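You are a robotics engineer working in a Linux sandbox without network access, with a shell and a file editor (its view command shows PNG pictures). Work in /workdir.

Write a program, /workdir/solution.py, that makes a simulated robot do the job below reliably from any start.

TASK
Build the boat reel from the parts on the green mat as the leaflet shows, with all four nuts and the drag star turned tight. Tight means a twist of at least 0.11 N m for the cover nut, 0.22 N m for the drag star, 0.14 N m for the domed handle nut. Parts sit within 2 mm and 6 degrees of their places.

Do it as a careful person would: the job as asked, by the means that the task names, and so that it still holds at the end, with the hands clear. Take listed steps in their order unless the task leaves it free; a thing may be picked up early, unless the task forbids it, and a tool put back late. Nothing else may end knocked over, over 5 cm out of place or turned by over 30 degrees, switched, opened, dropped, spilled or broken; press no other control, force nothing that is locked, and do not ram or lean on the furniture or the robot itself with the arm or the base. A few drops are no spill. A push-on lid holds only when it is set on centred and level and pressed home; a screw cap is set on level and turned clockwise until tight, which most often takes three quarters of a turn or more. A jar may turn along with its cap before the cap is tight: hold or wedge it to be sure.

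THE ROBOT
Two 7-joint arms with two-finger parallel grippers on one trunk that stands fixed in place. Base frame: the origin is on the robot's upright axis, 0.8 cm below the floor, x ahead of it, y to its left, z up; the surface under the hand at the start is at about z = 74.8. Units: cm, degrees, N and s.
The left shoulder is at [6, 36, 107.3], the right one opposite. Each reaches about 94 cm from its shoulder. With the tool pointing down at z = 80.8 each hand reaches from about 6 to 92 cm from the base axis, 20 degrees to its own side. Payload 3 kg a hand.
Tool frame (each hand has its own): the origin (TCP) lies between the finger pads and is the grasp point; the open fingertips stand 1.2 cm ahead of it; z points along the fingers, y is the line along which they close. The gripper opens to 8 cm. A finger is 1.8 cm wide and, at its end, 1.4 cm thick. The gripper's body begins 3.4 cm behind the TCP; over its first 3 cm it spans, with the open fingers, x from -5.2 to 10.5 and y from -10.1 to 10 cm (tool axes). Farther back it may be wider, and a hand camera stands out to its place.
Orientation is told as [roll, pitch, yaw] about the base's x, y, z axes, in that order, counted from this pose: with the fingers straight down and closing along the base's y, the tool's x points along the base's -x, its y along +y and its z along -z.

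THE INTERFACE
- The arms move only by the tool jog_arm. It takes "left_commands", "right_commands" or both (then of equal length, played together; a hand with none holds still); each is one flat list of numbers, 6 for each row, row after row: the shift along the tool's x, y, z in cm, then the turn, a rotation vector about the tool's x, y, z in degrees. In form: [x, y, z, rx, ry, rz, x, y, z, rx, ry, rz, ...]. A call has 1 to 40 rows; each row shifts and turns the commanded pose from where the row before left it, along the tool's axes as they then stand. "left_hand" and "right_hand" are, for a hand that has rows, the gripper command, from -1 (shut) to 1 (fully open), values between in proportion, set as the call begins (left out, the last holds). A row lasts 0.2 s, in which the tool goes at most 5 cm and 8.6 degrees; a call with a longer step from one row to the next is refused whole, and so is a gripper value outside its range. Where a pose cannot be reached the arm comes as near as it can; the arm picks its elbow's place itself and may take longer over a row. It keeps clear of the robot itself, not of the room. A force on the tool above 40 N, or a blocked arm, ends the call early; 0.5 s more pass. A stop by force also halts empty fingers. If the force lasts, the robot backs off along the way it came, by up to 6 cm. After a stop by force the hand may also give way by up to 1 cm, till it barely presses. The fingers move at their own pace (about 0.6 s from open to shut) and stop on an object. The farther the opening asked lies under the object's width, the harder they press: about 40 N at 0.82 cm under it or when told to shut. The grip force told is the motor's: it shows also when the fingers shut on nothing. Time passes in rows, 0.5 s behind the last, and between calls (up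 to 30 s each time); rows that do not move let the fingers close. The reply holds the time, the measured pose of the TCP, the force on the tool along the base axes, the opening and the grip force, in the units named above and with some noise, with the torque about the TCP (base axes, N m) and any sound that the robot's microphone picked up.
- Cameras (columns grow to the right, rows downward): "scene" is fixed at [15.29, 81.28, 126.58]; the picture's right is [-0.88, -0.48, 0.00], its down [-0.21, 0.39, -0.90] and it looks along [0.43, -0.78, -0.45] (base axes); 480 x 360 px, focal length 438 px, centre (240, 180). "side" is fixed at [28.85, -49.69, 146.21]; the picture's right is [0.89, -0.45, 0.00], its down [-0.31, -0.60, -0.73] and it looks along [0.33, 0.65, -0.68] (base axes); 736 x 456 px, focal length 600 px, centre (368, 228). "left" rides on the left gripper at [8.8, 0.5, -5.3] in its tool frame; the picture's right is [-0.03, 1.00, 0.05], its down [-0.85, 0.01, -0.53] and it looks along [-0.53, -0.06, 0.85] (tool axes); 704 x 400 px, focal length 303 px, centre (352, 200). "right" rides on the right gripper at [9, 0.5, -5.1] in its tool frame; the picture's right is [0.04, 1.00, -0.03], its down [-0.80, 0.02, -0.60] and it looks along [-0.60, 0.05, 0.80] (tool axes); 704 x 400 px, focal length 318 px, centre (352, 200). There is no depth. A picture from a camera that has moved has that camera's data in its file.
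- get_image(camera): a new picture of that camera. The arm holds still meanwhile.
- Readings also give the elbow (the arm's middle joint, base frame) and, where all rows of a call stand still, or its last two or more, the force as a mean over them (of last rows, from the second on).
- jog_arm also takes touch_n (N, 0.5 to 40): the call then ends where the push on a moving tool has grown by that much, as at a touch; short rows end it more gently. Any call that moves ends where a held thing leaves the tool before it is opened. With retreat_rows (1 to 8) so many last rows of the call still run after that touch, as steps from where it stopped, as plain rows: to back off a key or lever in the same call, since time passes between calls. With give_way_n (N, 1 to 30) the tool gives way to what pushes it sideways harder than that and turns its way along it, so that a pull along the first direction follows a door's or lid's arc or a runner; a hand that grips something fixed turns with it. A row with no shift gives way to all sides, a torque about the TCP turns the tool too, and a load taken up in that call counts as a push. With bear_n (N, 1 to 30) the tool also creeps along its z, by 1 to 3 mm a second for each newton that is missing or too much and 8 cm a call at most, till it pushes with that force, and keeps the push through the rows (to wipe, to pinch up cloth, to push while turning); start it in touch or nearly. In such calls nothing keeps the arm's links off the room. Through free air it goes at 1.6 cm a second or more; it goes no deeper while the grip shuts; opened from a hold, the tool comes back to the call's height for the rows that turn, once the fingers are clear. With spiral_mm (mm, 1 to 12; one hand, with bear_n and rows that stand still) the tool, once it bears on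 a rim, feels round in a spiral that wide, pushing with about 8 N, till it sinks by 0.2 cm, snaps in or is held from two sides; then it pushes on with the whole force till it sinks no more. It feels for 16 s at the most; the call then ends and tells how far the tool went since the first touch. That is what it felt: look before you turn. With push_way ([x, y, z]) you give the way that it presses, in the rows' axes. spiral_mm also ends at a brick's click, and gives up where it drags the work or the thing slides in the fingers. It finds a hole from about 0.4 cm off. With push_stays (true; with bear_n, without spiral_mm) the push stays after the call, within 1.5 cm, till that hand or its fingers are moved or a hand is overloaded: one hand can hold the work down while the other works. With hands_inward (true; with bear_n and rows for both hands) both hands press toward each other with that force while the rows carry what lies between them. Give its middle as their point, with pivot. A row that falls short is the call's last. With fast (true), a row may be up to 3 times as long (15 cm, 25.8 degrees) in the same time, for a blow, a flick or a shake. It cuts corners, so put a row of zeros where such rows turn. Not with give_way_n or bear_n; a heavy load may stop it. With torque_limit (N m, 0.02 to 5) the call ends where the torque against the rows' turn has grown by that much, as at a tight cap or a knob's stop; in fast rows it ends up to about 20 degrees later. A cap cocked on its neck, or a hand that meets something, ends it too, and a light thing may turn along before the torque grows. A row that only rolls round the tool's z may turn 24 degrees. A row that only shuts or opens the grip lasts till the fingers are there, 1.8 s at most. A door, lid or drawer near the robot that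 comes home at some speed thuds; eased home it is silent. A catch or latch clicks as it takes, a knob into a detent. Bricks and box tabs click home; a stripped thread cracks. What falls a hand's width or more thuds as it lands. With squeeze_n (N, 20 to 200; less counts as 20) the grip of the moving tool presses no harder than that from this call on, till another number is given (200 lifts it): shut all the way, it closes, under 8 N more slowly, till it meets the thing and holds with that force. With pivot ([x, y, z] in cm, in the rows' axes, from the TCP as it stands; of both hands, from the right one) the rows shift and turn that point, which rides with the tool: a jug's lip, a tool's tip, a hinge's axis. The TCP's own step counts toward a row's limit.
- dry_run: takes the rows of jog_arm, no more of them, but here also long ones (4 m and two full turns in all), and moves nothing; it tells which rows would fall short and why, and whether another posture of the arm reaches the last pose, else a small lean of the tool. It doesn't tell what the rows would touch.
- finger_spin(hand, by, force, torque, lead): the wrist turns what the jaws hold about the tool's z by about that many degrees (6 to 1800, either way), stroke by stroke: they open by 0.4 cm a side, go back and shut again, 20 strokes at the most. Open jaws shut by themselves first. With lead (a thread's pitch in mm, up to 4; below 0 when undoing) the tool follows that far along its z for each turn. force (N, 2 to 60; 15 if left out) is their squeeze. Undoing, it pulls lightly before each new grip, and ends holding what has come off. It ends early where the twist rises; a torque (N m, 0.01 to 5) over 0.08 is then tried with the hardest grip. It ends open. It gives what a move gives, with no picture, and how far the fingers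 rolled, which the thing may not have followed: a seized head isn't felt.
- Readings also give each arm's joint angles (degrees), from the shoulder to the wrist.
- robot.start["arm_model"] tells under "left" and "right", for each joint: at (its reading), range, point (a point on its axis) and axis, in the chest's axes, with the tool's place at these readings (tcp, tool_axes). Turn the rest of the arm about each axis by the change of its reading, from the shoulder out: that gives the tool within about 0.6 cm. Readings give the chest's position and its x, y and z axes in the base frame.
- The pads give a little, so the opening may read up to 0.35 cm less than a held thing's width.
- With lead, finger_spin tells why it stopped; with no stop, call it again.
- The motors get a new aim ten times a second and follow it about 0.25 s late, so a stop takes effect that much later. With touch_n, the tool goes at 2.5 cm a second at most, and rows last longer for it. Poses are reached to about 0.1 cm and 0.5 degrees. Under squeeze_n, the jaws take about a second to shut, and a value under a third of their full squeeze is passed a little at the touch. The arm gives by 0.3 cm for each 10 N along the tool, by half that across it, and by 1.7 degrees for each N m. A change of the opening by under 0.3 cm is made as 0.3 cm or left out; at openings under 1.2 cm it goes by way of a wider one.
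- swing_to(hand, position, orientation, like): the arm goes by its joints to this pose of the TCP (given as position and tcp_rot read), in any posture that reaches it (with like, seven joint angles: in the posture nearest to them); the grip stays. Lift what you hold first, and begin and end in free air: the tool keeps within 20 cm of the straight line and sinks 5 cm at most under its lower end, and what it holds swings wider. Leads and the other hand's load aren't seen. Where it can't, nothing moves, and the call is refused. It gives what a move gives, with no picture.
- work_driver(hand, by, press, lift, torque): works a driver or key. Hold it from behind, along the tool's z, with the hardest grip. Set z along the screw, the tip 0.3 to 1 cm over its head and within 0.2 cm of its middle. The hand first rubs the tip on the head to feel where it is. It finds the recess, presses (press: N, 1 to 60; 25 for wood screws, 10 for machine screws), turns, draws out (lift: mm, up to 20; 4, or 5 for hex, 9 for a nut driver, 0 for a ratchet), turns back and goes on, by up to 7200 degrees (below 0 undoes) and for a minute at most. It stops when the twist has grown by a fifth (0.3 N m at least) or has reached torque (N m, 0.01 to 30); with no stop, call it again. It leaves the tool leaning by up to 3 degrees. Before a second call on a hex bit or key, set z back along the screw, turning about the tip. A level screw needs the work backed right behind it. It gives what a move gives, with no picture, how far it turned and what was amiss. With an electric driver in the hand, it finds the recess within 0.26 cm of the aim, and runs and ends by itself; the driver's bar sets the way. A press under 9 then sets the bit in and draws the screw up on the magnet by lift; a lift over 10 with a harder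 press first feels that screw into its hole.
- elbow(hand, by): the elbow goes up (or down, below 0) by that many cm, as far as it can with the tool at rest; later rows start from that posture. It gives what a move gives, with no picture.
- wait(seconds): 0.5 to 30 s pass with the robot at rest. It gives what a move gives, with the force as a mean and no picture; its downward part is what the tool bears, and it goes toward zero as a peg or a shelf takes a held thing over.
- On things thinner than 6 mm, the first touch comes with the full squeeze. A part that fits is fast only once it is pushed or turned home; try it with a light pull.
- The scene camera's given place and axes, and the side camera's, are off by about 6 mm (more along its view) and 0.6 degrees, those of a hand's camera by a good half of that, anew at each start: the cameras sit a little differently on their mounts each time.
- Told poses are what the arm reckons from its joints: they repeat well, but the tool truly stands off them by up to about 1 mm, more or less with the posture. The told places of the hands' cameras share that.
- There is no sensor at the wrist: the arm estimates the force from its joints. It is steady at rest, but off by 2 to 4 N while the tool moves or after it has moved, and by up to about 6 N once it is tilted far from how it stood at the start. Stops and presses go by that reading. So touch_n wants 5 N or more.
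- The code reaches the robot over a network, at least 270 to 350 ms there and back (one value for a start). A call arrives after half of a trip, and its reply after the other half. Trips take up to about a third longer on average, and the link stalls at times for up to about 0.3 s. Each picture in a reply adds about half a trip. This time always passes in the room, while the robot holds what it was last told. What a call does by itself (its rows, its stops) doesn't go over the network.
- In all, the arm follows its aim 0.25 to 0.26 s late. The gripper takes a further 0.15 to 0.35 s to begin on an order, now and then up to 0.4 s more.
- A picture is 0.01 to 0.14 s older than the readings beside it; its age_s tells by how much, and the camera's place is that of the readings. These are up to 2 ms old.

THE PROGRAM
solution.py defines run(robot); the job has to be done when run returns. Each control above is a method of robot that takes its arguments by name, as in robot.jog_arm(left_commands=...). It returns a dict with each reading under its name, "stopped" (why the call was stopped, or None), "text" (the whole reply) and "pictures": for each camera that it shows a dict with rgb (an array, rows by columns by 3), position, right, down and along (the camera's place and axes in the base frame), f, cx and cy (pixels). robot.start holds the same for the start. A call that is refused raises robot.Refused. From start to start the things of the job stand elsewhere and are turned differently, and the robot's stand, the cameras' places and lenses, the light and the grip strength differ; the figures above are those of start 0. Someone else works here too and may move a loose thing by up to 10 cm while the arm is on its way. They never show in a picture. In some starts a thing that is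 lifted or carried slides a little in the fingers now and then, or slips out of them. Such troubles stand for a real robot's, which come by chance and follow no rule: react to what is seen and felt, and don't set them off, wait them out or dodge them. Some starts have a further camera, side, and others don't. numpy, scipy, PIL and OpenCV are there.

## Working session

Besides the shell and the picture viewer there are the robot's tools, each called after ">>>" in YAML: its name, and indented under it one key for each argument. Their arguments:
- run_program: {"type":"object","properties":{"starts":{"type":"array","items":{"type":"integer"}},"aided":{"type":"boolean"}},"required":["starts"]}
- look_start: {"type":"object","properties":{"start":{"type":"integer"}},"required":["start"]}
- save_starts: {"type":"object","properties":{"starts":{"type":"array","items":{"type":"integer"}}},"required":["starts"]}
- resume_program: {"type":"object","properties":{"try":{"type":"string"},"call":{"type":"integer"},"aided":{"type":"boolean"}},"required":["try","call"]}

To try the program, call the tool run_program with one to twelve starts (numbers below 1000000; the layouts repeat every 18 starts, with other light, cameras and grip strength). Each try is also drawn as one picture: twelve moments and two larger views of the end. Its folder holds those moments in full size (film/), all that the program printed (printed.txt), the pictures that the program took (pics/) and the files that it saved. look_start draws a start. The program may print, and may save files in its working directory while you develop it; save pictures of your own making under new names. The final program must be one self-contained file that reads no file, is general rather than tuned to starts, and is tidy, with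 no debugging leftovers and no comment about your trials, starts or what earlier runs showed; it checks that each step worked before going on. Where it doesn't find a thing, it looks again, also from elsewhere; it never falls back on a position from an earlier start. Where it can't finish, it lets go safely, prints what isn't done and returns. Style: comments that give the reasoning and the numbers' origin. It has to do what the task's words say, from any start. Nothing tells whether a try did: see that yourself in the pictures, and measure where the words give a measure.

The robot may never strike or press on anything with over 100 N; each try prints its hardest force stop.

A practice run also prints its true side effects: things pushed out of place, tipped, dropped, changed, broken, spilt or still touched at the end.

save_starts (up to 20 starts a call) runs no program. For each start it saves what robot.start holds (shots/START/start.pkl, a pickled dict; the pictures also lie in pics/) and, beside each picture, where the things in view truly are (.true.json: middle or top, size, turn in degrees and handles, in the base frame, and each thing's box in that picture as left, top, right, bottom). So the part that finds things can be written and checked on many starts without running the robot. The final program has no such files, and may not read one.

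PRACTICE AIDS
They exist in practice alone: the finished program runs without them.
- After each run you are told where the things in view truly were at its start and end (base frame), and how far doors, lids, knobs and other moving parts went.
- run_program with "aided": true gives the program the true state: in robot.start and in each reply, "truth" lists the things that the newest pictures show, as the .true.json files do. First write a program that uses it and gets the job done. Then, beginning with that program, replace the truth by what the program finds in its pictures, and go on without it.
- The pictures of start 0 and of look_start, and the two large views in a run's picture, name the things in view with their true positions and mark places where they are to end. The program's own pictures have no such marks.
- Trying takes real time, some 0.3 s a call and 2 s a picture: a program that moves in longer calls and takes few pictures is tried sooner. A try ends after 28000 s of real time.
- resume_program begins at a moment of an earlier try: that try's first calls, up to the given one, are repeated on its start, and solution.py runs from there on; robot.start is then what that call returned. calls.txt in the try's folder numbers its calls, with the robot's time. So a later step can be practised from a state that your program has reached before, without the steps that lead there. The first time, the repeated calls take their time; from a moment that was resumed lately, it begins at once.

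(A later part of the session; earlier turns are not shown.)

>>> run_program:
  starts: [100,101,102,103,104,105,106,107,108,109,110,111]

```text
start 100: the program ran to its end; ended at 1802 s after 646 calls; force stops 0; side effects: none; picture: runs/031_start100/film.png
truly, at the start (base frame, cm): red sealed bearing middle [62.7, 22.9, 73.8], turned -54.0 degrees; boat reel spool middle [68.1, -8.9, 77.1], turned -91.0 degrees; gear bridge middle [47.5, 37.3, 76.9], turned 102.0 degrees; pinion gear middle [42.2, 24.0, 74.0], turned -126.0 degrees; dark ratchet wheel middle [69.4, -18.0, 75.5], turned -91.0 degrees; brass drive gear middle [62.4, -0.1, 73.8], turned -101.0 degrees; carbon drag disc middle [61.5, -17.8, 75.4], turned -91.0 degrees; pressure plate middle [41.4, -16.4, 73.7], turned 83.0 degrees; gear cover middle [65.5, 37.1, 75.2], turned 55.0 degrees; white spacer sleeve middle [72.3, 11.1, 74.1], turned 136.0 degrees; twin grip handle middle [55.3, 19.7, 74.8], turned 81.0 degrees; cover nut middle [40.2, -1.1, 73.9], turned -94.0 degrees; cover nut middle [46.5, -9.5, 73.9], turned 142.0 degrees; cover nut middle [52.5, 6.3, 73.9], turned 2.0 degrees; drag star middle [49.2, -1.5, 73.8], turned 75.0 degrees; domed handle nut middle [77.0, -10.4, 74.0], turned -99.0 degrees
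truly, at the end (base frame, cm): red sealed bearing middle [60.5, 8.1, 76.1], turned 42.0 degrees; boat reel spool middle [60.5, 8.1, 79.4], turned 145.0 degrees; gear bridge middle [60.5, 8.1, 84.5], turned -93.0 degrees; pinion gear middle [60.4, 8.0, 82.1], turned 141.0 degrees; dark ratchet wheel middle [57.9, 8.2, 81.6], turned 21.0 degrees; brass drive gear middle [57.9, 8.2, 82.3], turned -110.0 degrees; carbon drag disc middle [57.9, 8.2, 82.8], turned -116.0 degrees; pressure plate middle [57.9, 8.2, 83.4], turned -157.0 degrees; gear cover middle [60.4, 8.1, 83.2], turned -93.0 degrees; white spacer sleeve middle [57.9, 8.2, 84.7], turned 96.0 degrees; twin grip handle middle [57.9, 8.2, 88.3], turned 87.0 degrees; cover nut middle [58.9, 12.0, 84.5], turned 158.0 degrees; cover nut middle [64.7, 7.9, 84.5], turned 40.0 degrees; cover nut middle [58.5, 4.4, 84.5], turned 176.0 degrees; drag star middle [57.7, 8.4, 86.1], turned 132.0 degrees; domed handle nut middle [57.9, 8.2, 88.1], turned -131.0 degrees
FAILED pinion it slipped out of the fingers
The reel is built.

start 101: the program ran to its end; ended at 1535 s after 573 calls; force stops 0; side effects: none; picture: runs/031_start101/film.png
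truly, at the start (base frame, cm): red sealed bearing middle [74.9, 31.1, 75.1], turned 148.0 degrees; boat reel spool middle [76.0, 14.0, 78.3], turned -72.0 degrees; gear bridge middle [46.6, 42.8, 78.1], turned 42.0 degrees; pinion gear middle [62.3, 12.8, 75.4], turned 78.0 degrees; dark ratchet wheel middle [79.9, 6.3, 76.7], turned -72.0 degrees; brass drive gear middle [65.9, 38.5, 75.1], turned 63.0 degrees; carbon drag disc middle [72.8, 4.0, 76.6], turned -72.0 degrees; pressure plate middle [54.4, 2.8, 75.1], turned -178.0 degrees; gear cover middle [66.7, 54.9, 76.4], turned -111.0 degrees; white spacer sleeve middle [46.0, 19.7, 75.5], turned -161.0 degrees; twin grip handle middle [52.1, 21.8, 76.1], turned -99.0 degrees; cover nut middle [58.3, 40.9, 75.2], turned 48.0 degrees; cover nut middle [54.8, -4.9, 75.2], turned -139.0 degrees; cover nut middle [47.2, 14.1, 75.2], turned -112.0 degrees; drag star middle [63.6, 3.3, 75.1], turned -173.0 degrees; domed handle nut middle [52.8, 30.2, 75.4], turned -136.0 degrees
truly, at the end (base frame, cm): red sealed bearing middle [64.9, 24.4, 77.4], turned -146.0 degrees; boat reel spool middle [64.9, 24.4, 80.5], turned -179.0 degrees; gear bridge middle [64.8, 24.4, 85.3], turned -76.0 degrees; pinion gear middle [64.9, 24.4, 83.0], turned -151.0 degrees; dark ratchet wheel middle [62.5, 23.8, 82.5], turned 154.0 degrees; brass drive gear middle [62.5, 23.8, 83.1], turned 36.0 degrees; carbon drag disc middle [62.4, 23.8, 83.7], turned -140.0 degrees; pressure plate middle [62.4, 23.8, 84.2], turned -96.0 degrees; gear cover middle [64.9, 24.4, 84.1], turned -76.0 degrees; white spacer sleeve middle [62.5, 23.8, 85.4], turned -135.0 degrees; twin grip handle middle [62.5, 23.8, 88.8], turned -76.0 degrees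; cover nut middle [62.4, 27.5, 85.3], turned 133.0 degrees; cover nut middle [68.8, 25.4, 85.3], turned 166.0 degrees; cover nut middle [64.1, 20.5, 85.3], turned -154.0 degrees; drag star middle [62.3, 24.0, 86.7], turned 129.0 degrees; domed handle nut middle [62.5, 23.8, 88.7], turned 153.0 degrees
The reel is built.

start 102: the program ran to its end; ended at 1802 s after 637 calls; force stops 0; side effects: none; picture: runs/031_start102/film.png
truly, at the start (base frame, cm): red sealed bearing middle [76.8, 29.3, 74.5], turned -81.0 degrees; boat reel spool middle [79.1, 15.1, 77.4], turned -150.0 degrees; gear bridge middle [49.8, 31.8, 77.4], turned -26.0 degrees; pinion gear middle [55.0, -10.0, 74.7], turned -99.0 degrees; dark ratchet wheel middle [77.5, -7.5, 76.1], turned -79.0 degrees; brass drive gear middle [43.7, 19.7, 74.5], turned 34.0 degrees; carbon drag disc middle [70.2, -8.9, 76.0], turned -79.0 degrees; pressure plate middle [51.7, -5.7, 74.4], turned 157.0 degrees; gear cover middle [63.9, 38.5, 75.8], turned 168.0 degrees; white spacer sleeve middle [84.6, 3.8, 74.8], turned -12.0 degrees; twin grip handle middle [49.7, 10.5, 75.4], turned 96.0 degrees; cover nut middle [56.3, 2.4, 74.6], turned 66.0 degrees; cover nut middle [52.7, 21.1, 74.6], turned 150.0 degrees; cover nut middle [83.5, -16.6, 74.6], turned -150.0 degrees; drag star middle [57.5, 9.2, 74.5], turned -37.0 degrees; domed handle nut middle [61.2, -2.4, 74.7], turned 96.0 degrees
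truly, at the end (base frame, cm): red sealed bearing middle [65.3, 15.0, 76.7], turned -21.0 degrees; boat reel spool middle [65.3, 15.0, 79.8], turned -91.0 degrees; gear bridge middle [65.2, 15.0, 84.6], turned -78.0 degrees; pinion gear middle [65.2, 15.0, 82.3], turned 90.0 degrees; dark ratchet wheel middle [62.8, 14.5, 81.8], turned 75.0 degrees; brass drive gear middle [62.8, 14.5, 82.5], turned -98.0 degrees; carbon drag disc middle [62.8, 14.5, 83.0], turned 40.0 degrees; pressure plate middle [62.8, 14.5, 83.5], turned 146.0 degrees; gear cover middle [65.2, 15.0, 83.4], turned -78.0 degrees; white spacer sleeve middle [62.8, 14.5, 84.7], turned 52.0 degrees; twin grip handle middle [62.8, 14.5, 88.1], turned 102.0 degrees; cover nut middle [62.8, 18.2, 84.6], turned -14.0 degrees; cover nut middle [69.2, 15.8, 84.6], turned -86.0 degrees; cover nut middle [64.3, 11.1, 84.6], turned 43.0 degrees; drag star middle [63.0, 14.5, 86.1], turned 1.0 degrees; domed handle nut middle [62.8, 14.5, 88.0], turned 171.0 degrees
FAILED pinion it is not where it was seen before
The reel is built.

start 103: the program ran to its end; ended at 1806 s after 618 calls; force stops 0; side effects: none; picture: runs/031_start103/film.png
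truly, at the start (base frame, cm): red sealed bearing middle [48.8, 17.7, 75.5], turned 93.0 degrees; boat reel spool middle [84.3, 0.2, 78.8], turned -73.0 degrees; gear bridge middle [56.7, 26.4, 78.6], turned 101.0 degrees; pinion gear middle [64.0, 0.7, 75.7], turned -83.0 degrees; dark ratchet wheel middle [88.3, -8.0, 77.1], turned -73.0 degrees; brass drive gear middle [54.6, 1.9, 75.5], turned 135.0 degrees; carbon drag disc middle [80.8, -10.4, 77.0], turned -73.0 degrees; pressure plate middle [91.7, -17.0, 75.4], turned 27.0 degrees; gear cover middle [71.0, 34.4, 76.8], turned -39.0 degrees; white spacer sleeve middle [68.8, 1.5, 75.8], turned 19.0 degrees; twin grip handle middle [79.1, 22.7, 76.5], turned 168.0 degrees; cover nut middle [68.1, -21.1, 75.6], turned 100.0 degrees; cover nut middle [60.4, 14.1, 75.6], turned 147.0 degrees; cover nut middle [69.3, -1.9, 75.6], turned -51.0 degrees; drag star middle [61.7, 7.5, 75.5], turned 134.0 degrees; domed handle nut middle [64.1, -16.1, 75.7], turned -3.0 degrees
truly, at the end (base frame, cm): red sealed bearing middle [74.3, 11.9, 77.8], turned -46.0 degrees; boat reel spool middle [74.3, 11.9, 81.1], turned 4.0 degrees; gear bridge middle [74.3, 11.9, 86.2], turned -76.0 degrees; pinion gear middle [74.3, 11.9, 83.8], turned 158.0 degrees; dark ratchet wheel middle [71.8, 11.3, 83.2], turned -112.0 degrees; brass drive gear middle [71.8, 11.3, 83.9], turned -178.0 degrees; carbon drag disc middle [71.8, 11.3, 84.5], turned -70.0 degrees; pressure plate middle [71.8, 11.3, 85.0], turned 14.0 degrees; gear cover middle [74.3, 11.9, 84.9], turned -75.0 degrees; white spacer sleeve middle [71.8, 11.3, 86.3], turned -164.0 degrees; twin grip handle middle [71.8, 11.3, 89.9], turned 104.0 degrees; cover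 nut middle [73.5, 7.7, 86.2], turned 124.0 degrees; cover nut middle [71.6, 15.2, 86.2], turned -133.0 degrees; cover nut middle [78.4, 13.0, 86.2], turned -127.0 degrees; drag star middle [71.6, 11.4, 87.7], turned 157.0 degrees; domed handle nut middle [71.8, 11.3, 89.8], turned 121.0 degrees
The reel is built.

start 104: the program ran to its end; ended at 2162 s after 772 calls; force stops 0; side effects: none; picture: runs/031_start104/film.png
truly, at the start (base frame, cm): red sealed bearing middle [67.5, 11.3, 75.0], turned 107.0 degrees; boat reel spool middle [67.6, -4.7, 78.2], turned -60.0 degrees; gear bridge middle [39.9, 31.7, 78.1], turned 146.0 degrees; pinion gear middle [72.3, 12.0, 75.3], turned 21.0 degrees; dark ratchet wheel middle [73.1, -11.7, 76.6], turned -60.0 degrees; brass drive gear middle [52.8, 15.6, 75.0], turned 145.0 degrees; carbon drag disc middle [66.4, -15.5, 76.6], turned -60.0 degrees; pressure plate middle [74.9, 6.7, 75.0], turned -61.0 degrees; gear cover middle [62.2, 25.2, 76.4], turned 89.0 degrees; white spacer sleeve middle [62.6, 14.7, 75.3], turned -53.0 degrees; twin grip handle middle [47.1, 5.0, 76.0], turned 41.0 degrees; cover nut middle [44.6, -22.2, 75.1], turned -73.0 degrees; cover nut middle [45.0, -3.8, 75.1], turned 12.0 degrees; cover nut middle [50.8, -1.1, 75.1], turned -23.0 degrees; drag star middle [48.5, -10.6, 75.0], turned -136.0 degrees; domed handle nut middle [40.6, -12.7, 75.2], turned -127.0 degrees
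truly, at the end (base frame, cm): boat reel spool middle [59.5, 5.6, 80.6], turned 70.0 degrees; gear bridge middle [59.4, 5.6, 85.5], turned -82.0 degrees; pinion gear middle [59.5, 5.6, 83.1], turned 1.0 degrees; dark ratchet wheel middle [56.9, 5.2, 82.6], turned -38.0 degrees; brass drive gear middle [56.9, 5.2, 83.3], turned -22.0 degrees; carbon drag disc middle [56.9, 5.3, 83.9], turned 40.0 degrees; pressure plate middle [56.9, 5.2, 84.4], turned 162.0 degrees; gear cover middle [59.4, 5.6, 84.2], turned -82.0 degrees; white spacer sleeve middle [56.9, 5.2, 85.6], turned 168.0 degrees; twin grip handle middle [56.9, 5.2, 89.2], turned -82.0 degrees; cover nut middle [58.2, 1.6, 85.5], turned 107.0 degrees; cover nut middle [57.2, 9.0, 85.5], turned 173.0 degrees; cover nut middle [63.6, 6.1, 85.5], turned 69.0 degrees; drag star middle [57.1, 5.3, 87.0], turned 17.0 degrees; domed handle nut middle [56.9, 5.2, 89.0], turned -41.0 degrees; scrap tray middle [48.4, 60.2, 75.6], turned -82.0 degrees
FAILED drive gear it slipped out of the fingers
FAILED pressure plate it slipped out of the fingers
FAILED handle nut it slipped out of the fingers
The reel is built.

start 105: the program ran to its end; ended at 1948 s after 687 calls; force stops 0; side effects: none; picture: runs/031_start105/film.png
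truly, at the start (base frame, cm): red sealed bearing middle [61.8, -15.6, 75.2], turned 66.0 degrees; boat reel spool middle [85.6, -17.5, 78.4], turned -81.0 degrees; gear bridge middle [53.2, 20.3, 78.2], turned -177.0 degrees; pinion gear middle [65.6, 22.6, 75.5], turned -93.0 degrees; dark ratchet wheel middle [88.2, -26.0, 76.8], turned 104.0 degrees; brass drive gear middle [69.2, -0.3, 75.2], turned -93.0 degrees; carbon drag disc middle [80.8, -27.0, 76.7], turned 118.0 degrees; pressure plate middle [67.0, -14.4, 75.2], turned -92.0 degrees; gear cover middle [76.0, 26.1, 76.5], turned -4.0 degrees; white spacer sleeve middle [73.1, 12.8, 75.6], turned 163.0 degrees; twin grip handle middle [62.8, -3.1, 76.2], turned 70.0 degrees; cover nut middle [55.1, -3.0, 75.3], turned 153.0 degrees; cover nut middle [70.2, -19.6, 75.3], turned 105.0 degrees; cover nut middle [59.8, -21.3, 75.3], turned -93.0 degrees; drag star middle [63.9, 13.0, 75.2], turned -111.0 degrees; domed handle nut middle [70.5, -6.7, 75.4], turned -101.0 degrees
truly, at the end (base frame, cm): red sealed bearing middle [77.8, -2.0, 77.5], turned -53.0 degrees; boat reel spool middle [77.8, -2.0, 80.6], turned -134.0 degrees; gear bridge middle [77.7, -2.0, 85.5], turned -76.0 degrees; pinion gear middle [77.8, -1.9, 83.2], turned 169.0 degrees; dark ratchet wheel middle [75.3, -2.6, 82.7], turned 94.0 degrees; brass drive gear middle [75.4, -2.6, 83.3], turned -161.0 degrees; carbon drag disc middle [75.3, -2.6, 83.9], turned -130.0 degrees; pressure plate middle [75.3, -2.6, 84.4], turned 128.0 degrees; gear cover middle [77.8, -2.0, 84.2], turned -76.0 degrees; white spacer sleeve middle [75.3, -2.6, 85.6], turned 55.0 degrees; twin grip handle middle [75.3, -2.6, 89.1], turned 104.0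 degrees; cover nut middle [77.0, -6.0, 85.5], turned -144.0 degrees; cover nut middle [81.7, -1.0, 85.5], turned 103.0 degrees; cover nut middle [75.2, 1.1, 85.5], turned -44.0 degrees; drag star middle [75.3, -2.8, 86.9], turned -94.0 degrees; domed handle nut middle [75.3, -2.6, 88.9], turned 176.0 degrees
The reel is built.

start 106: the program ran to its end; ended at 1700 s after 613 calls; force stops 1, the hardest at 40 N; side effects: none; picture: runs/031_start106/film.png
truly, at the start (base frame, cm): red sealed bearing middle [52.3, -5.1, 75.3], turned 72.0 degrees; boat reel spool middle [61.1, -15.6, 78.5], turned -98.0 degrees; gear bridge middle [52.5, 25.8, 78.3], turned 89.0 degrees; pinion gear middle [45.8, 6.4, 75.6], turned -21.0 degrees; dark ratchet wheel middle [61.1, -24.4, 76.9], turned -77.0 degrees; brass drive gear middle [54.5, 12.7, 75.3], turned -20.0 degrees; carbon drag disc middle [53.7, -23.3, 76.8], turned -90.0 degrees; pressure plate middle [77.3, 0.6, 75.3], turned -13.0 degrees; gear cover middle [76.0, 25.9, 76.6], turned -21.0 degrees; white spacer sleeve middle [44.0, -23.1, 75.6], turned -2.0 degrees; twin grip handle middle [44.4, -10.7, 76.3], turned -136.0 degrees; cover nut middle [58.0, -5.6, 75.4], turned 17.0 degrees; cover nut middle [68.4, 20.6, 75.4], turned -165.0 degrees; cover nut middle [41.6, -17.7, 75.4], turned -38.0 degrees; drag star middle [51.2, 5.3, 75.3], turned 93.0 degrees; domed handle nut middle [51.0, -1.7, 75.5], turned 58.0 degrees
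truly, at the end (base frame, cm): red sealed bearing middle [65.4, 2.9, 77.6], turned 40.0 degrees; boat reel spool middle [65.4, 2.9, 80.7], turned -5.0 degrees; gear bridge middle [65.4, 2.8, 85.6], turned -99.0 degrees; pinion gear middle [65.4, 2.8, 83.3], turned 133.0 degrees; dark ratchet wheel middle [62.9, 3.2, 82.7], turned 40.0 degrees; brass drive gear middle [62.9, 3.3, 83.4], turned -161.0 degrees; carbon drag disc middle [63.0, 3.2, 83.9], turned 29.0 degrees; pressure plate middle [62.9, 3.3, 84.5], turned 144.0 degrees; gear cover middle [65.4, 2.9, 84.3], turned -100.0 degrees; white spacer sleeve middle [62.9, 3.2, 85.7], turned -48.0 degrees; twin grip handle middle [62.9, 3.2, 89.1], turned -100.0 degrees; cover nut middle [64.3, 6.7, 85.5], turned -106.0 degrees; cover nut middle [63.1, -0.5, 85.5], turned 107.0 degrees; cover nut middle [69.4, 2.2, 85.5], turned -176.0 degrees; drag star middle [63.2, 3.2, 87.0], turned -3.0 degrees; domed handle nut middle [62.9, 3.2, 89.0], turned -68.0 degrees
The reel is built.

start 107: the program ran to its end; ended at 1756 s after 616 calls; force stops 0; side effects: none; picture: runs/031_start107/film.png
truly, at the start (base frame, cm): red sealed bearing middle [50.8, -21.3, 74.0], turned 75.0 degrees; boat reel spool middle [51.7, -4.0, 77.0], turned 41.0 degrees; gear bridge middle [52.3, 18.2, 77.1], turned -68.0 degrees; pinion gear middle [67.9, -12.6, 74.2], turned 70.0 degrees; dark ratchet wheel middle [77.8, -28.4, 75.6], turned -84.0 degrees; brass drive gear middle [55.9, 6.5, 74.0], turned -121.0 degrees; carbon drag disc middle [70.2, -29.0, 75.6], turned 87.0 degrees; pressure plate middle [67.8, 10.3, 74.0], turned -140.0 degrees; gear cover middle [69.4, 18.6, 75.4], turned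 57.0 degrees; white spacer sleeve middle [79.5, -12.8, 74.3], turned -90.0 degrees; twin grip handle middle [52.3, -29.0, 75.0], turned -163.0 degrees; cover nut middle [50.8, -13.4, 74.1], turned 174.0 degrees; cover nut middle [45.3, 2.9, 74.1], turned 19.0 degrees; cover nut middle [76.7, 12.2, 74.1], turned 118.0 degrees; drag star middle [58.8, -14.0, 74.0], turned -83.0 degrees; domed handle nut middle [60.2, -20.4, 74.2], turned 35.0 degrees
truly, at the end (base frame, cm): red sealed bearing middle [67.5, -1.8, 76.3], turned -22.0 degrees; boat reel spool middle [67.5, -1.8, 79.6], turned 4.0 degrees; gear bridge middle [67.5, -1.8, 84.5], turned -90.0 degrees; pinion gear middle [67.5, -1.8, 82.2], turned 133.0 degrees; dark ratchet wheel middle [64.9, -1.8, 81.6], turned 14.0 degrees; brass drive gear middle [65.0, -1.8, 82.3], turned -19.0 degrees; carbon drag disc middle [64.9, -1.8, 82.9], turned -161.0 degrees; pressure plate middle [64.9, -1.8, 83.4], turned -73.0 degrees; gear cover middle [67.5, -1.8, 83.3], turned -90.0 degrees; white spacer sleeve middle [64.9, -1.8, 84.7], turned -3.0 degrees; twin grip handle middle [64.9, -1.8, 88.2], turned -90.0 degrees; cover nut middle [71.7, -1.8, 84.5], turned 16.0 degrees; cover nut middle [65.8, -5.6, 84.5], turned 174.0 degrees; cover nut middle [65.8, 1.9, 84.5], turned 37.0 degrees; drag star middle [64.9, -2.0, 86.1], turned -97.0 degrees; domed handle nut middle [64.9, -1.8, 88.0], turned -173.0 degrees
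The reel is built.

start 108: the program ran to its end; ended at 2025 s after 695 calls; force stops 0; side effects: none; picture: runs/031_start108/film.png
truly, at the start (base frame, cm): red sealed bearing middle [80.1, 13.3, 75.3], turned 154.0 degrees; boat reel spool middle [66.8, 32.7, 78.5], turned -80.0 degrees; gear bridge middle [41.8, 32.4, 78.5], turned 74.0 degrees; pinion gear middle [47.6, 15.3, 75.6], turned 95.0 degrees; dark ratchet wheel middle [77.2, -10.2, 77.0], turned -80.0 degrees; brass drive gear middle [46.5, 20.3, 75.3], turned 69.0 degrees; carbon drag disc middle [69.3, -11.6, 76.9], turned -80.0 degrees; pressure plate middle [58.5, -4.1, 75.3], turned -13.0 degrees; gear cover middle [63.9, 43.8, 76.7], turned -6.0 degrees; white spacer sleeve middle [76.7, 19.1, 75.7], turned -49.0 degrees; twin grip handle middle [57.0, 28.3, 76.3], turned 164.0 degrees; cover nut middle [46.9, -5.4, 75.4], turned -128.0 degrees; cover nut middle [55.2, 2.7, 75.4], turned 72.0 degrees; cover nut middle [53.8, 20.5, 75.4], turned 71.0 degrees; drag star middle [46.3, 8.8, 75.3], turned 173.0 degrees; domed handle nut middle [52.2, -14.0, 75.6], turned -11.0 degrees
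truly, at the end (base frame, cm): red sealed bearing middle [63.7, 14.0, 77.7], turned -168.0 degrees; boat reel spool middle [63.7, 14.0, 81.1], turned 169.0 degrees; gear bridge middle [63.7, 14.0, 86.2], turned -79.0 degrees; pinion gear middle [63.7, 14.0, 83.8], turned 108.0 degrees; dark ratchet wheel middle [61.1, 13.5, 83.2], turned 106.0 degrees; brass drive gear middle [61.1, 13.5, 83.9], turned -78.0 degrees; carbon drag disc middle [61.2, 13.5, 84.5], turned 28.0 degrees; pressure plate middle [61.1, 13.5, 85.0], turned -70.0 degrees; gear cover middle [63.7, 14.1, 84.9], turned -79.0 degrees; white spacer sleeve middle [61.1, 13.5, 86.3], turned -50.0 degrees; twin grip handle middle [61.2, 13.5, 90.0], turned 100.0 degrees; cover nut middle [62.6, 9.9, 86.2], turned -55.0 degrees; cover nut middle [67.9, 14.9, 86.2], turned 101.0 degrees; cover nut middle [61.2, 17.5, 86.2], turned -41.0 degrees; drag star middle [60.9, 13.4, 87.8], turned -144.0 degrees; domed handle nut middle [61.1, 13.5, 89.8], turned 11.0 degrees
FAILED ratchet wheel it slipped out of the fingers
FAILED drive gear it slipped out of the fingers
FAILED handle it slipped out of the fingers
The reel is built.

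start 109: the program ran to its end; ended at 1777 s after 631 calls; force stops 0; side effects: none; picture: runs/031_start109/film.png
truly, at the start (base frame, cm): red sealed bearing middle [78.5, 19.0, 75.3], turned 116.0 degrees; boat reel spool middle [80.5, -5.7, 78.5], turned -59.0 degrees; gear bridge middle [50.0, 27.4, 78.4], turned -68.0 degrees; pinion gear middle [52.4, 8.1, 75.5], turned -88.0 degrees; dark ratchet wheel middle [86.2, -12.6, 76.9], turned -59.0 degrees; brass drive gear middle [46.7, 7.1, 75.3], turned -118.0 degrees; carbon drag disc middle [79.6, -16.5, 76.8], turned -59.0 degrees; pressure plate middle [64.9, -21.0, 75.3], turned 151.0 degrees; gear cover middle [67.3, 37.6, 76.6], turned 83.0 degrees; white spacer sleeve middle [80.3, 10.6, 75.6], turned -106.0 degrees; twin grip handle middle [67.4, 21.9, 76.3], turned 52.0 degrees; cover nut middle [65.1, -13.1, 75.4], turned 112.0 degrees; cover nut middle [59.2, -1.5, 75.4], turned 28.0 degrees; cover nut middle [66.7, -5.0, 75.4], turned 174.0 degrees; drag star middle [55.0, 3.0, 75.3], turned -78.0 degrees; domed handle nut middle [72.8, 1.3, 75.5], turned -76.0 degrees
truly, at the end (base frame, cm): red sealed bearing middle [70.3, 8.3, 77.6], turned 166.0 degrees; boat reel spool middle [70.3, 8.3, 80.8], turned -126.0 degrees; gear bridge middle [70.2, 8.3, 85.7], turned -80.0 degrees; pinion gear middle [70.2, 8.3, 83.4], turned -5.0 degrees; dark ratchet wheel middle [67.7, 7.8, 82.9], turned -90.0 degrees; brass drive gear middle [67.8, 7.9, 83.5], turned -174.0 degrees; carbon drag disc middle [67.7, 7.9, 84.1], turned 55.0 degrees; pressure plate middle [67.7, 7.9, 84.6], turned -56.0 degrees; gear cover middle [70.2, 8.3, 84.5], turned -80.0 degrees;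 white spacer sleeve middle [67.7, 7.8, 85.8], turned 102.0 degrees; twin grip handle middle [67.7, 7.9, 89.3], turned -80.0 degrees; cover nut middle [69.2, 4.3, 85.7], turned 145.0 degrees; cover nut middle [74.3, 9.0, 85.7], turned -145.0 degrees; cover nut middle [67.8, 11.6, 85.7], turned 164.0 degrees; drag star middle [68.0, 7.9, 87.2], turned 9.0 degrees; domed handle nut middle [67.7, 7.9, 89.2], turned 7.0 degrees
The reel is built.

start 110: the program ran to its end; ended at 3294 s after 996 calls; force stops 0; side effects: none; picture: runs/031_start110/film.png
truly, at the start (base frame, cm): red sealed bearing middle [44.6, -9.0, 74.2], turned -155.0 degrees; boat reel spool middle [70.7, -9.1, 77.5], turned -90.0 degrees; gear bridge middle [42.8, 28.5, 77.3], turned -26.0 degrees; pinion gear middle [52.8, 24.5, 74.5], turned 57.0 degrees; dark ratchet wheel middle [72.2, -18.1, 75.9], turned 87.0 degrees; brass drive gear middle [52.2, 15.1, 74.2], turned -148.0 degrees; carbon drag disc middle [64.3, -18.0, 75.8], turned 101.0 degrees; pressure plate middle [51.0, 14.7, 75.1], turned 112.0 degrees; gear cover middle [66.2, 25.3, 75.6], turned 173.0 degrees; white spacer sleeve middle [75.0, -26.9, 74.6], turned -176.0 degrees; twin grip handle middle [50.4, 6.8, 75.2], turned -158.0 degrees; cover nut middle [41.7, 16.8, 74.3], turned 2.0 degrees; cover nut middle [48.8, 1.4, 74.3], turned -70.0 degrees; cover nut middle [76.5, 7.1, 74.3], turned 97.0 degrees; drag star middle [50.7, -11.1, 74.2], turned 65.0 degrees; domed handle nut middle [49.0, -18.4, 74.4], turned -74.0 degrees
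truly, at the end (base frame, cm): red sealed bearing middle [63.2, 6.3, 76.6], turned 89.0 degrees; boat reel spool middle [63.2, 6.3, 79.8], turned 20.0 degrees; gear bridge middle [63.2, 6.3, 84.9], turned -84.0 degrees; pinion gear middle [63.2, 6.3, 82.5], turned 156.0 degrees; dark ratchet wheel middle [60.7, 6.0, 81.9], turned 136.0 degrees; brass drive gear middle [60.6, 6.1, 82.6], turned -5.0 degrees; carbon drag disc middle [60.7, 6.1, 83.2], turned -141.0 degrees; pressure plate middle [60.6, 6.1, 83.7], turned 179.0 degrees; gear cover middle [63.2, 6.3, 83.6], turned -84.0 degrees; white spacer sleeve middle [60.6, 6.0, 85.0], turned -102.0 degrees; twin grip handle middle [38.9, 13.4, 73.4], turned -166.0 degrees; cover nut middle [61.0, 9.9, 84.9], turned -175.0 degrees; cover nut middle [67.4, 6.7, 84.9], turned 56.0 degrees; cover nut middle [61.8, 2.3, 84.9], turned -54.0 degrees; drag star middle [60.7, 6.3, 86.4], turned 69.0 degrees; domed handle nut middle [49.0, -18.4, 74.4], turned -74.0 degrees
FAILED spool it slipped out of the fingers
FAILED pressure plate the hand met something on the way down to it
FAILED cover nut it slipped out of the fingers
FAILED cover nut it slipped out of the fingers
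FAILED cover nut it slipped out of the fingers
FAILED cover nut it cannot be set on its foot
FAILED handle it slipped out of the fingers
FAILED handle it was not found
FAILED handle it was not found
FAILED handle it was not found
FAILED handle it was not found
FAILED handle it was not found
Stopped: it was not found. Not done: handle, handle nut

start 111: the program ran to its end; ended at 1624 s after 597 calls; force stops 0; side effects: none; picture: runs/031_start111/film.png
truly, at the start (base frame, cm): red sealed bearing middle [58.9, 17.6, 73.6], turned 10.0 degrees; boat reel spool middle [54.8, 5.2, 76.6], turned 123.0 degrees; gear bridge middle [46.4, 19.9, 76.7], turned 51.0 degrees; pinion gear middle [59.4, 12.5, 73.8], turned -115.0 degrees; dark ratchet wheel middle [67.7, -29.0, 75.2], turned -88.0 degrees; brass drive gear middle [41.4, -19.1, 73.6], turned -164.0 degrees; carbon drag disc middle [60.0, -29.3, 75.1], turned -88.0 degrees; pressure plate middle [67.7, 7.3, 73.5], turned -116.0 degrees; gear cover middle [68.6, 17.0, 74.9], turned -106.0 degrees; white spacer sleeve middle [52.4, -9.6, 73.9], turned -73.0 degrees; twin grip handle middle [45.4, -6.3, 74.5], turned -113.0 degrees; cover nut middle [47.5, -16.5, 73.7], turned -67.0 degrees; cover nut middle [51.5, -24.8, 73.7], turned -65.0 degrees; cover nut middle [51.5, -3.1, 73.7], turned 62.0 degrees; drag star middle [70.4, -10.2, 73.6], turned -68.0 degrees; domed handle nut middle [46.7, -26.4, 73.8], turned 10.0 degrees
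truly, at the end (base frame, cm): red sealed bearing middle [61.9, -1.6, 75.9], turned 32.0 degrees; boat reel spool middle [61.9, -1.6, 79.2], turned 59.0 degrees; gear bridge middle [61.9, -1.6, 84.2], turned -96.0 degrees; pinion gear middle [61.9, -1.6, 81.8], turned -143.0 degrees; dark ratchet wheel middle [59.3, -1.3, 81.3], turned 9.0 degrees; brass drive gear middle [59.3, -1.3, 81.9], turned -127.0 degrees; carbon drag disc middle [59.3, -1.3, 82.5], turned 27.0 degrees; pressure plate middle [59.3, -1.4, 83.0], turned -154.0 degrees; gear cover middle [62.0, -1.6, 82.9], turned -96.0 degrees; white spacer sleeve middle [59.3, -1.4, 84.3], turned -96.0 degrees; twin grip handle middle [59.3, -1.3, 87.9], turned -96.0 degrees; cover nut middle [66.1, -2.0, 84.2], turned -23.0 degrees; cover nut middle [60.5, 2.3, 84.2], turned -39.0 degrees; cover nut middle [59.8, -5.2, 84.2], turned -9.0 degrees; drag star middle [59.5, -1.5, 85.7], turned -57.0 degrees; domed handle nut middle [59.3, -1.3, 87.7], turned 135.0 degrees
The reel is built.
```

```bash
cd /workdir && cat src/85_screwing.py && ls runs/031_start106 && grep -n "40 N\|blocked\|leant\|above" runs/031_start1*/dbg.txt | cut -c1-420 | head -20
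```

```text
# ---------------------------------------------------------------- screwing

class Screwing:
    """Turns a part down its thread in strokes of the wrist. Angles count clockwise from where a stroke begins."""

    def __init__(self, move, frame):
        self.move, self.part, self.arm = move, move.part, move.arm
        self.grasp = self.arm.load.pose.inverse()
        # A millimetre below the touch, the arm bears on the thread's start with about 3 N.
        self.foot = Pose((self.arm.pose * self.arm.load.pose).p - 0.1 * UP, frame.pose.R @ about_z(move.yaw))
        self.length = (self.part.thread.start - self.part.seat[2]) / self.part.thread.pitch * 360
        self.angle = self.turned = 0.0

    def arc(self, end, lead=0.0, step=22):
        """Tool poses from the present angle to another, sinking by lead for each turn."""
        # A row may turn 24 degrees if it only rolls the tool, else 8.6.
        rolls = norm(self.grasp.p[:2]) + norm(self.grasp.R[:2, 2]) < 1e-6
        poses = [self.foot * Pose((self.angle - angle) / 360 * lead * UP, about_z(-angle)) * self.grasp
                 for angle in spaced(self.angle, end, step if rolls else min(step, 8))]
        return [self.arm.aim, *self.arm.between(self.arm.aim, poses[0]), *poses[1:]]  # the fingers move in the first row

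    def stroke(self, end, step=22, **options):
        """Grips the part and turns it till the stroke ends or is stopped."""
        lead, before = self.part.thread.pitch * (self.turned < self.length), self.arm.pose.R
        self.arm.follow(self.arc(end, lead, step), opening=0, **options)
        by = wrap(-azimuth((self.arm.pose.R @ before.T)[:, 0]) - 140) + 140
        self.angle, self.turned = self.angle + by, self.turned + by
        self.foot.p[2] -= lead * by / 360
        debug('  stroke', round(by), round(self.turned), options, 'w %.2f' % self.arm.opening)  #DBG

    def takes(self):
        """Turns the part one stroke and tries it with a light pull; if it comes away, turns back with it."""
        self.stroke(self.move.stroke)
        self.arm.check_load()
        low = self.arm.pose.p[2]
        if not self.arm.shift(0.6 * UP, 0.1, touch_n=TOUCH) and self.arm.pose.p[2] < low + 0.2:
            return True
        self.foot.p[2] += 0.6
        self.arm.follow(self.arc(0))
        return False

    def go_back(self):
        """Lets go and turns back as far as the part's shape allows."""
        grip, kind = self.move.grip, self.part.kind
        if self.arm.opening < 0.8:
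            raise Lost('it is no longer between the fingers')
        # While it held the part, the hand was drawn onto the thread's axis along its closing line.
        across = self.arm.pose.R[:, 1]
        self.foot.p += 0.7 * across * (((self.arm.pose * self.grasp.inverse()).p - self.foot.p) @ across)
        self.arm.load, self.grasp = None, grip.pose
        back = (self.angle + 5) % kind.period - 5 if kind.period else 0.0
        self.arm.follow(self.arc(back), opening=2 * (kind.radius + norm(grip.hold.at)) + 0.7)
        self.angle = back

    def stalls(self, twist):
        """Whether three slow tries to turn on are all stopped by that twist; a single stop may be noise."""
        if self.angle > self.move.stroke - 30:
            self.go_back()
        end = self.angle + 30
        for _ in range(3):
            self.stroke(end, 1.5, torque_limit=twist)
            if self.arm.opening < self.move.grip.width - 0.8:  # the star stood fast, and a pad went off its arm
                break
            if self.angle > end - 3:
                return False
        return True

    def tighten(self):
        """Runs the part down till it stalls. A stop by torque swings the wrist back, which loosens
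        the part a little, so a plain turn comes last."""
        end, twist = self.move.stroke, self.part.thread.torque
        while self.turned < self.length + 2000:
            self.go_back()
            if self.part.kind is STAR:  # its twist grows by 0.02 N m a degree
                self.stroke(end, torque_limit=1.2 * twist)
                if self.angle < end - 3 and self.stalls(1.1 * twist):
                    self.stroke(self.angle + (9 if self.arm.opening > self.move.grip.width - 0.8 else 2), 1.5)
                    return
            else:  # on a round nut the pads slip at 0.15 to 0.3 N m, by the grip's strength: tight, and harmless
                self.stroke(end)
                if self.turned > self.length + 360 and self.stalls(1.1 * twist):
                    self.go_back()
                    self.stroke(min(end, 110))
                    return
        raise Hopeless('it turns on without getting tight')


def screw_on(bench, move):
    """Starts the held part on its thread and turns it tight."""
    part = move.part
    for _ in range(4):
        frame = insert(bench, move)
        screwing = Screwing(move, frame)
        if screwing.takes():
            break
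    else:
        raise Failed('its thread does not take')
    part.body = part.seated(bench.frame, move.yaw)
    screwing.tighten()
    part.body = part.seated(bench.frame, move.yaw - screwing.angle)
    let_go(move)
    try:
        check_place(bench, move, frame)
    except Failed as error:
        raise Hopeless('it is fast on its thread short of its seat') from error


calls.txt
ck
dbg.txt
film
film.png
log.pkl
pics
printed.txt
solution.py
state.pkl
views
runs/031_start106/dbg.txt:701:  [577]  l {'touch_n': 6} [62.87, 3.13, 90.57] [0.6, 0.3, 53.3] F [0.8, 0.4, 0.1] T [-0.16, 0.11, -0.14] w 1.73 41.8 stopped in row 7 (left hand): the force on the tool passed its limit at 40 N (the readings are from after the stop); the commanded pose is now the measured one
```

View /workdir/runs/031_start110/film.png

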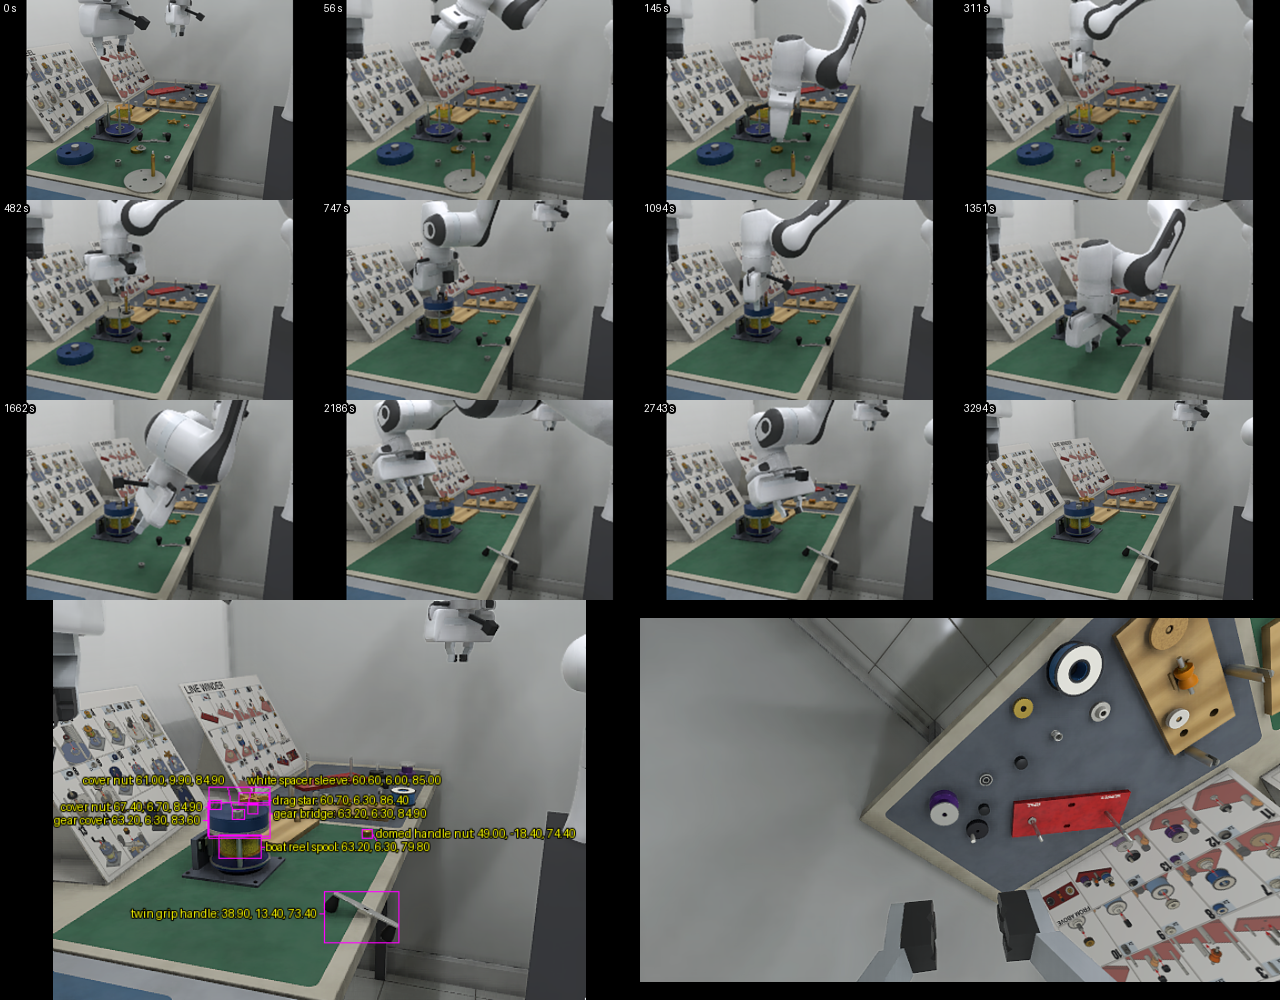

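```bash
cd /workdir/dev && cat c.sh d.sh; grep -n "MOVE handle \|FAILED" ../runs/031_start110/dbg.txt | head -30; echo; sed -n 688,712p ../runs/031_start106/dbg.txt | cut -c1-260
```

```text
#!/bin/bash
# c.sh run start from to [width]: compact story
./d.sh "$1" "$2" "$3" "$4" 400 | grep -E "^(MOVE|FAILED|DROPPED| found| lies| SLID|CHECK)|thud" | sed 's/^ \[\([0-9]*\)\].*thud.*/ [\1] thud/;s/\(CHECKPOINT [0-9]* [0-9]*\).*/\1/;s/ rake 0.0//;s/ stroke 0//;s/CHECKPOINT/CK/' | cut -c1-${5:-150}
#!/bin/bash
# d.sh run start from to [width]
sed -n "/$3/,/$4/{p;/$4/q}" /workdir/runs/$(printf %03d $1)_start$2/dbg.txt | sed 's/  */ /g;s/stopped in row/row/;s/(\(right\|left\) hand)//;s/T \[[^]]*\]//;s/; the commanded pose is now the measured one//;s/, /,/g' | cut -c1-${5:-170}
113:FAILED it slipped out of the fingers
287:FAILED the hand met something on the way down to it
533:FAILED it slipped out of the fingers
563:FAILED it slipped out of the fingers
590:FAILED it slipped out of the fingers
625:FAILED it cannot be set on its foot
863:MOVE handle ('right', 'cost 6.5 tilt 0 rake 0.0 yaw 90 stroke 0')
876:FAILED it slipped out of the fingers
912:FAILED it was not found
946:FAILED it was not found
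980:FAILED it was not found
1014:FAILED it was not found
1048:FAILED it was not found

  sighted 146 handle nut 0.82 [51.14 -1.78 74.98] t0 
  [566]  l {'touch_n': 6} [51.18, -1.73, 76.44] [0.1, -0.1, 160.0] F [0.2, -0.3, -0.2] T [0.06, 0.09, 0.17] w 3.12 0.0 
  sighted 147 handle nut 0.79 [51.09 -1.74 74.89] t0 
  [568]  l {'left_hand': -1.0} [51.18, -1.73, 76.45] [0.1, -0.1, 160.0] F [0.2, -0.3, -0.1] T [0.06, 0.09, 0.16] w 1.73 42.3 
  gripped 148 handle nut 0.77 w -0.11 load [-0.08  0.02  0.09] 
  [570]  l  [51.15, -1.76, 78.85] [0.1, -0.1, 159.9] F [1.0, 0.0, -1.4] T [0.07, 0.05, 0.31] w 1.73 42.3 
  [571]  l  [55.89, 0.11, 92.1] [0.0, -0.6, 53.0] F [-0.1, -0.5, -1.3] T [0.2, -0.03, 0.1] w 1.73 41.8 
  [572]  l  [62.95, 3.12, 95.33] [0.0, -0.3, 53.2] F [0.1, 0.4, -1.0] T [-0.06, 0.07, -0.03] w 1.73 41.7 
  held 149 handle nut 0.72 
  [574]  l {'touch_n': 8} [63.0, 3.15, 91.88] [0.0, -0.3, 53.2] F [0.1, -0.3, -1.3] T [-0.08, 0.04, 0.12] w 1.73 41.9 
  held 150 handle nut 0.73 
  frame [-0.07 -0.03  0.1 ] -0.06
  [576]  l  [62.96, 3.09, 91.23] [0.1, 0.2, 53.2] F [-0.3, 0.1, -0.3] T [-0.01, -0.04, 0.18] w 1.73 42.1 
  [577]  l {'touch_n': 6} [62.87, 3.13, 90.57] [0.6, 0.3, 53.3] F [0.8, 0.4, 0.1] T [-0.16, 0.11, -0.14] w 1.73 41.8 stopped in row 7 (left hand): the force on the tool passed its limit at 40 N (the readings are from after the stop); the commanded pose is now 
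  felt handle nut 0 [-0.08  0.02 14.82] to 14.50 w 1.73
  [578]  l  [62.87, 3.06, 90.81] [0.0, -0.1, 53.3] F [0.2, 1.3, -1.3] T [-0.12, 0.1, 0.13] w 1.73 42.1 
  [579]  l {'touch_n': 6} [62.86, 3.14, 90.38] [0.1, -0.1, 52.7] F [0.4, 0.6, -0.8] T [0.14, 0.16, 0.21] w 1.73 41.6 stopped in row 6 (left hand): TOUCH
  felt handle nut 0.06 [-0.07  0.04 14.62] to 14.50 w 1.73
  [580]  l {'left_hand': -1.0} [63.04, 3.17, 90.36] [0.0, 0.2, 153.3] F [3.8, 2.8, 1.3] T [0.18, 0.38, 0.18] w 1.73 42.1 
  stroke 259 259 {} w 1.73
  [581]  l {'touch_n': 6} [63.04, 3.17, 90.36] [0.0, 0.1, 153.4] F [2.7, 0.9, -0.9] T [0.17, 0.37, 0.17] w 1.73 41.9 stopped in row 5 (left hand): TOUCH
  [582]  l {'left_hand': -0.33} [62.86, 3.15, 90.1] [-0.1, 0.0, 53.3] F [1.0, 0.3, -0.8] T [0.03, 0.25, 0.21] w 2.73 0.1 
  [583]  l {'left_hand': -1.0} [63.03, 3.18, 90.12] [-0.1, 0.3, 152.9] F [5.6, 0.5, -0.3] T [-0.16, 0.19, 0.0] w 1.7 42.0 
  stroke 260 520 {} w 1.70
  [584]  l {'left_hand': -0.33} [62.8, 3.2, 90.11] [-0.2, 0.0, 52.9] F [0.3, 0.6, -1.2] T [-0.19, 0.08, 0.03] w 2.7 0.0 
```

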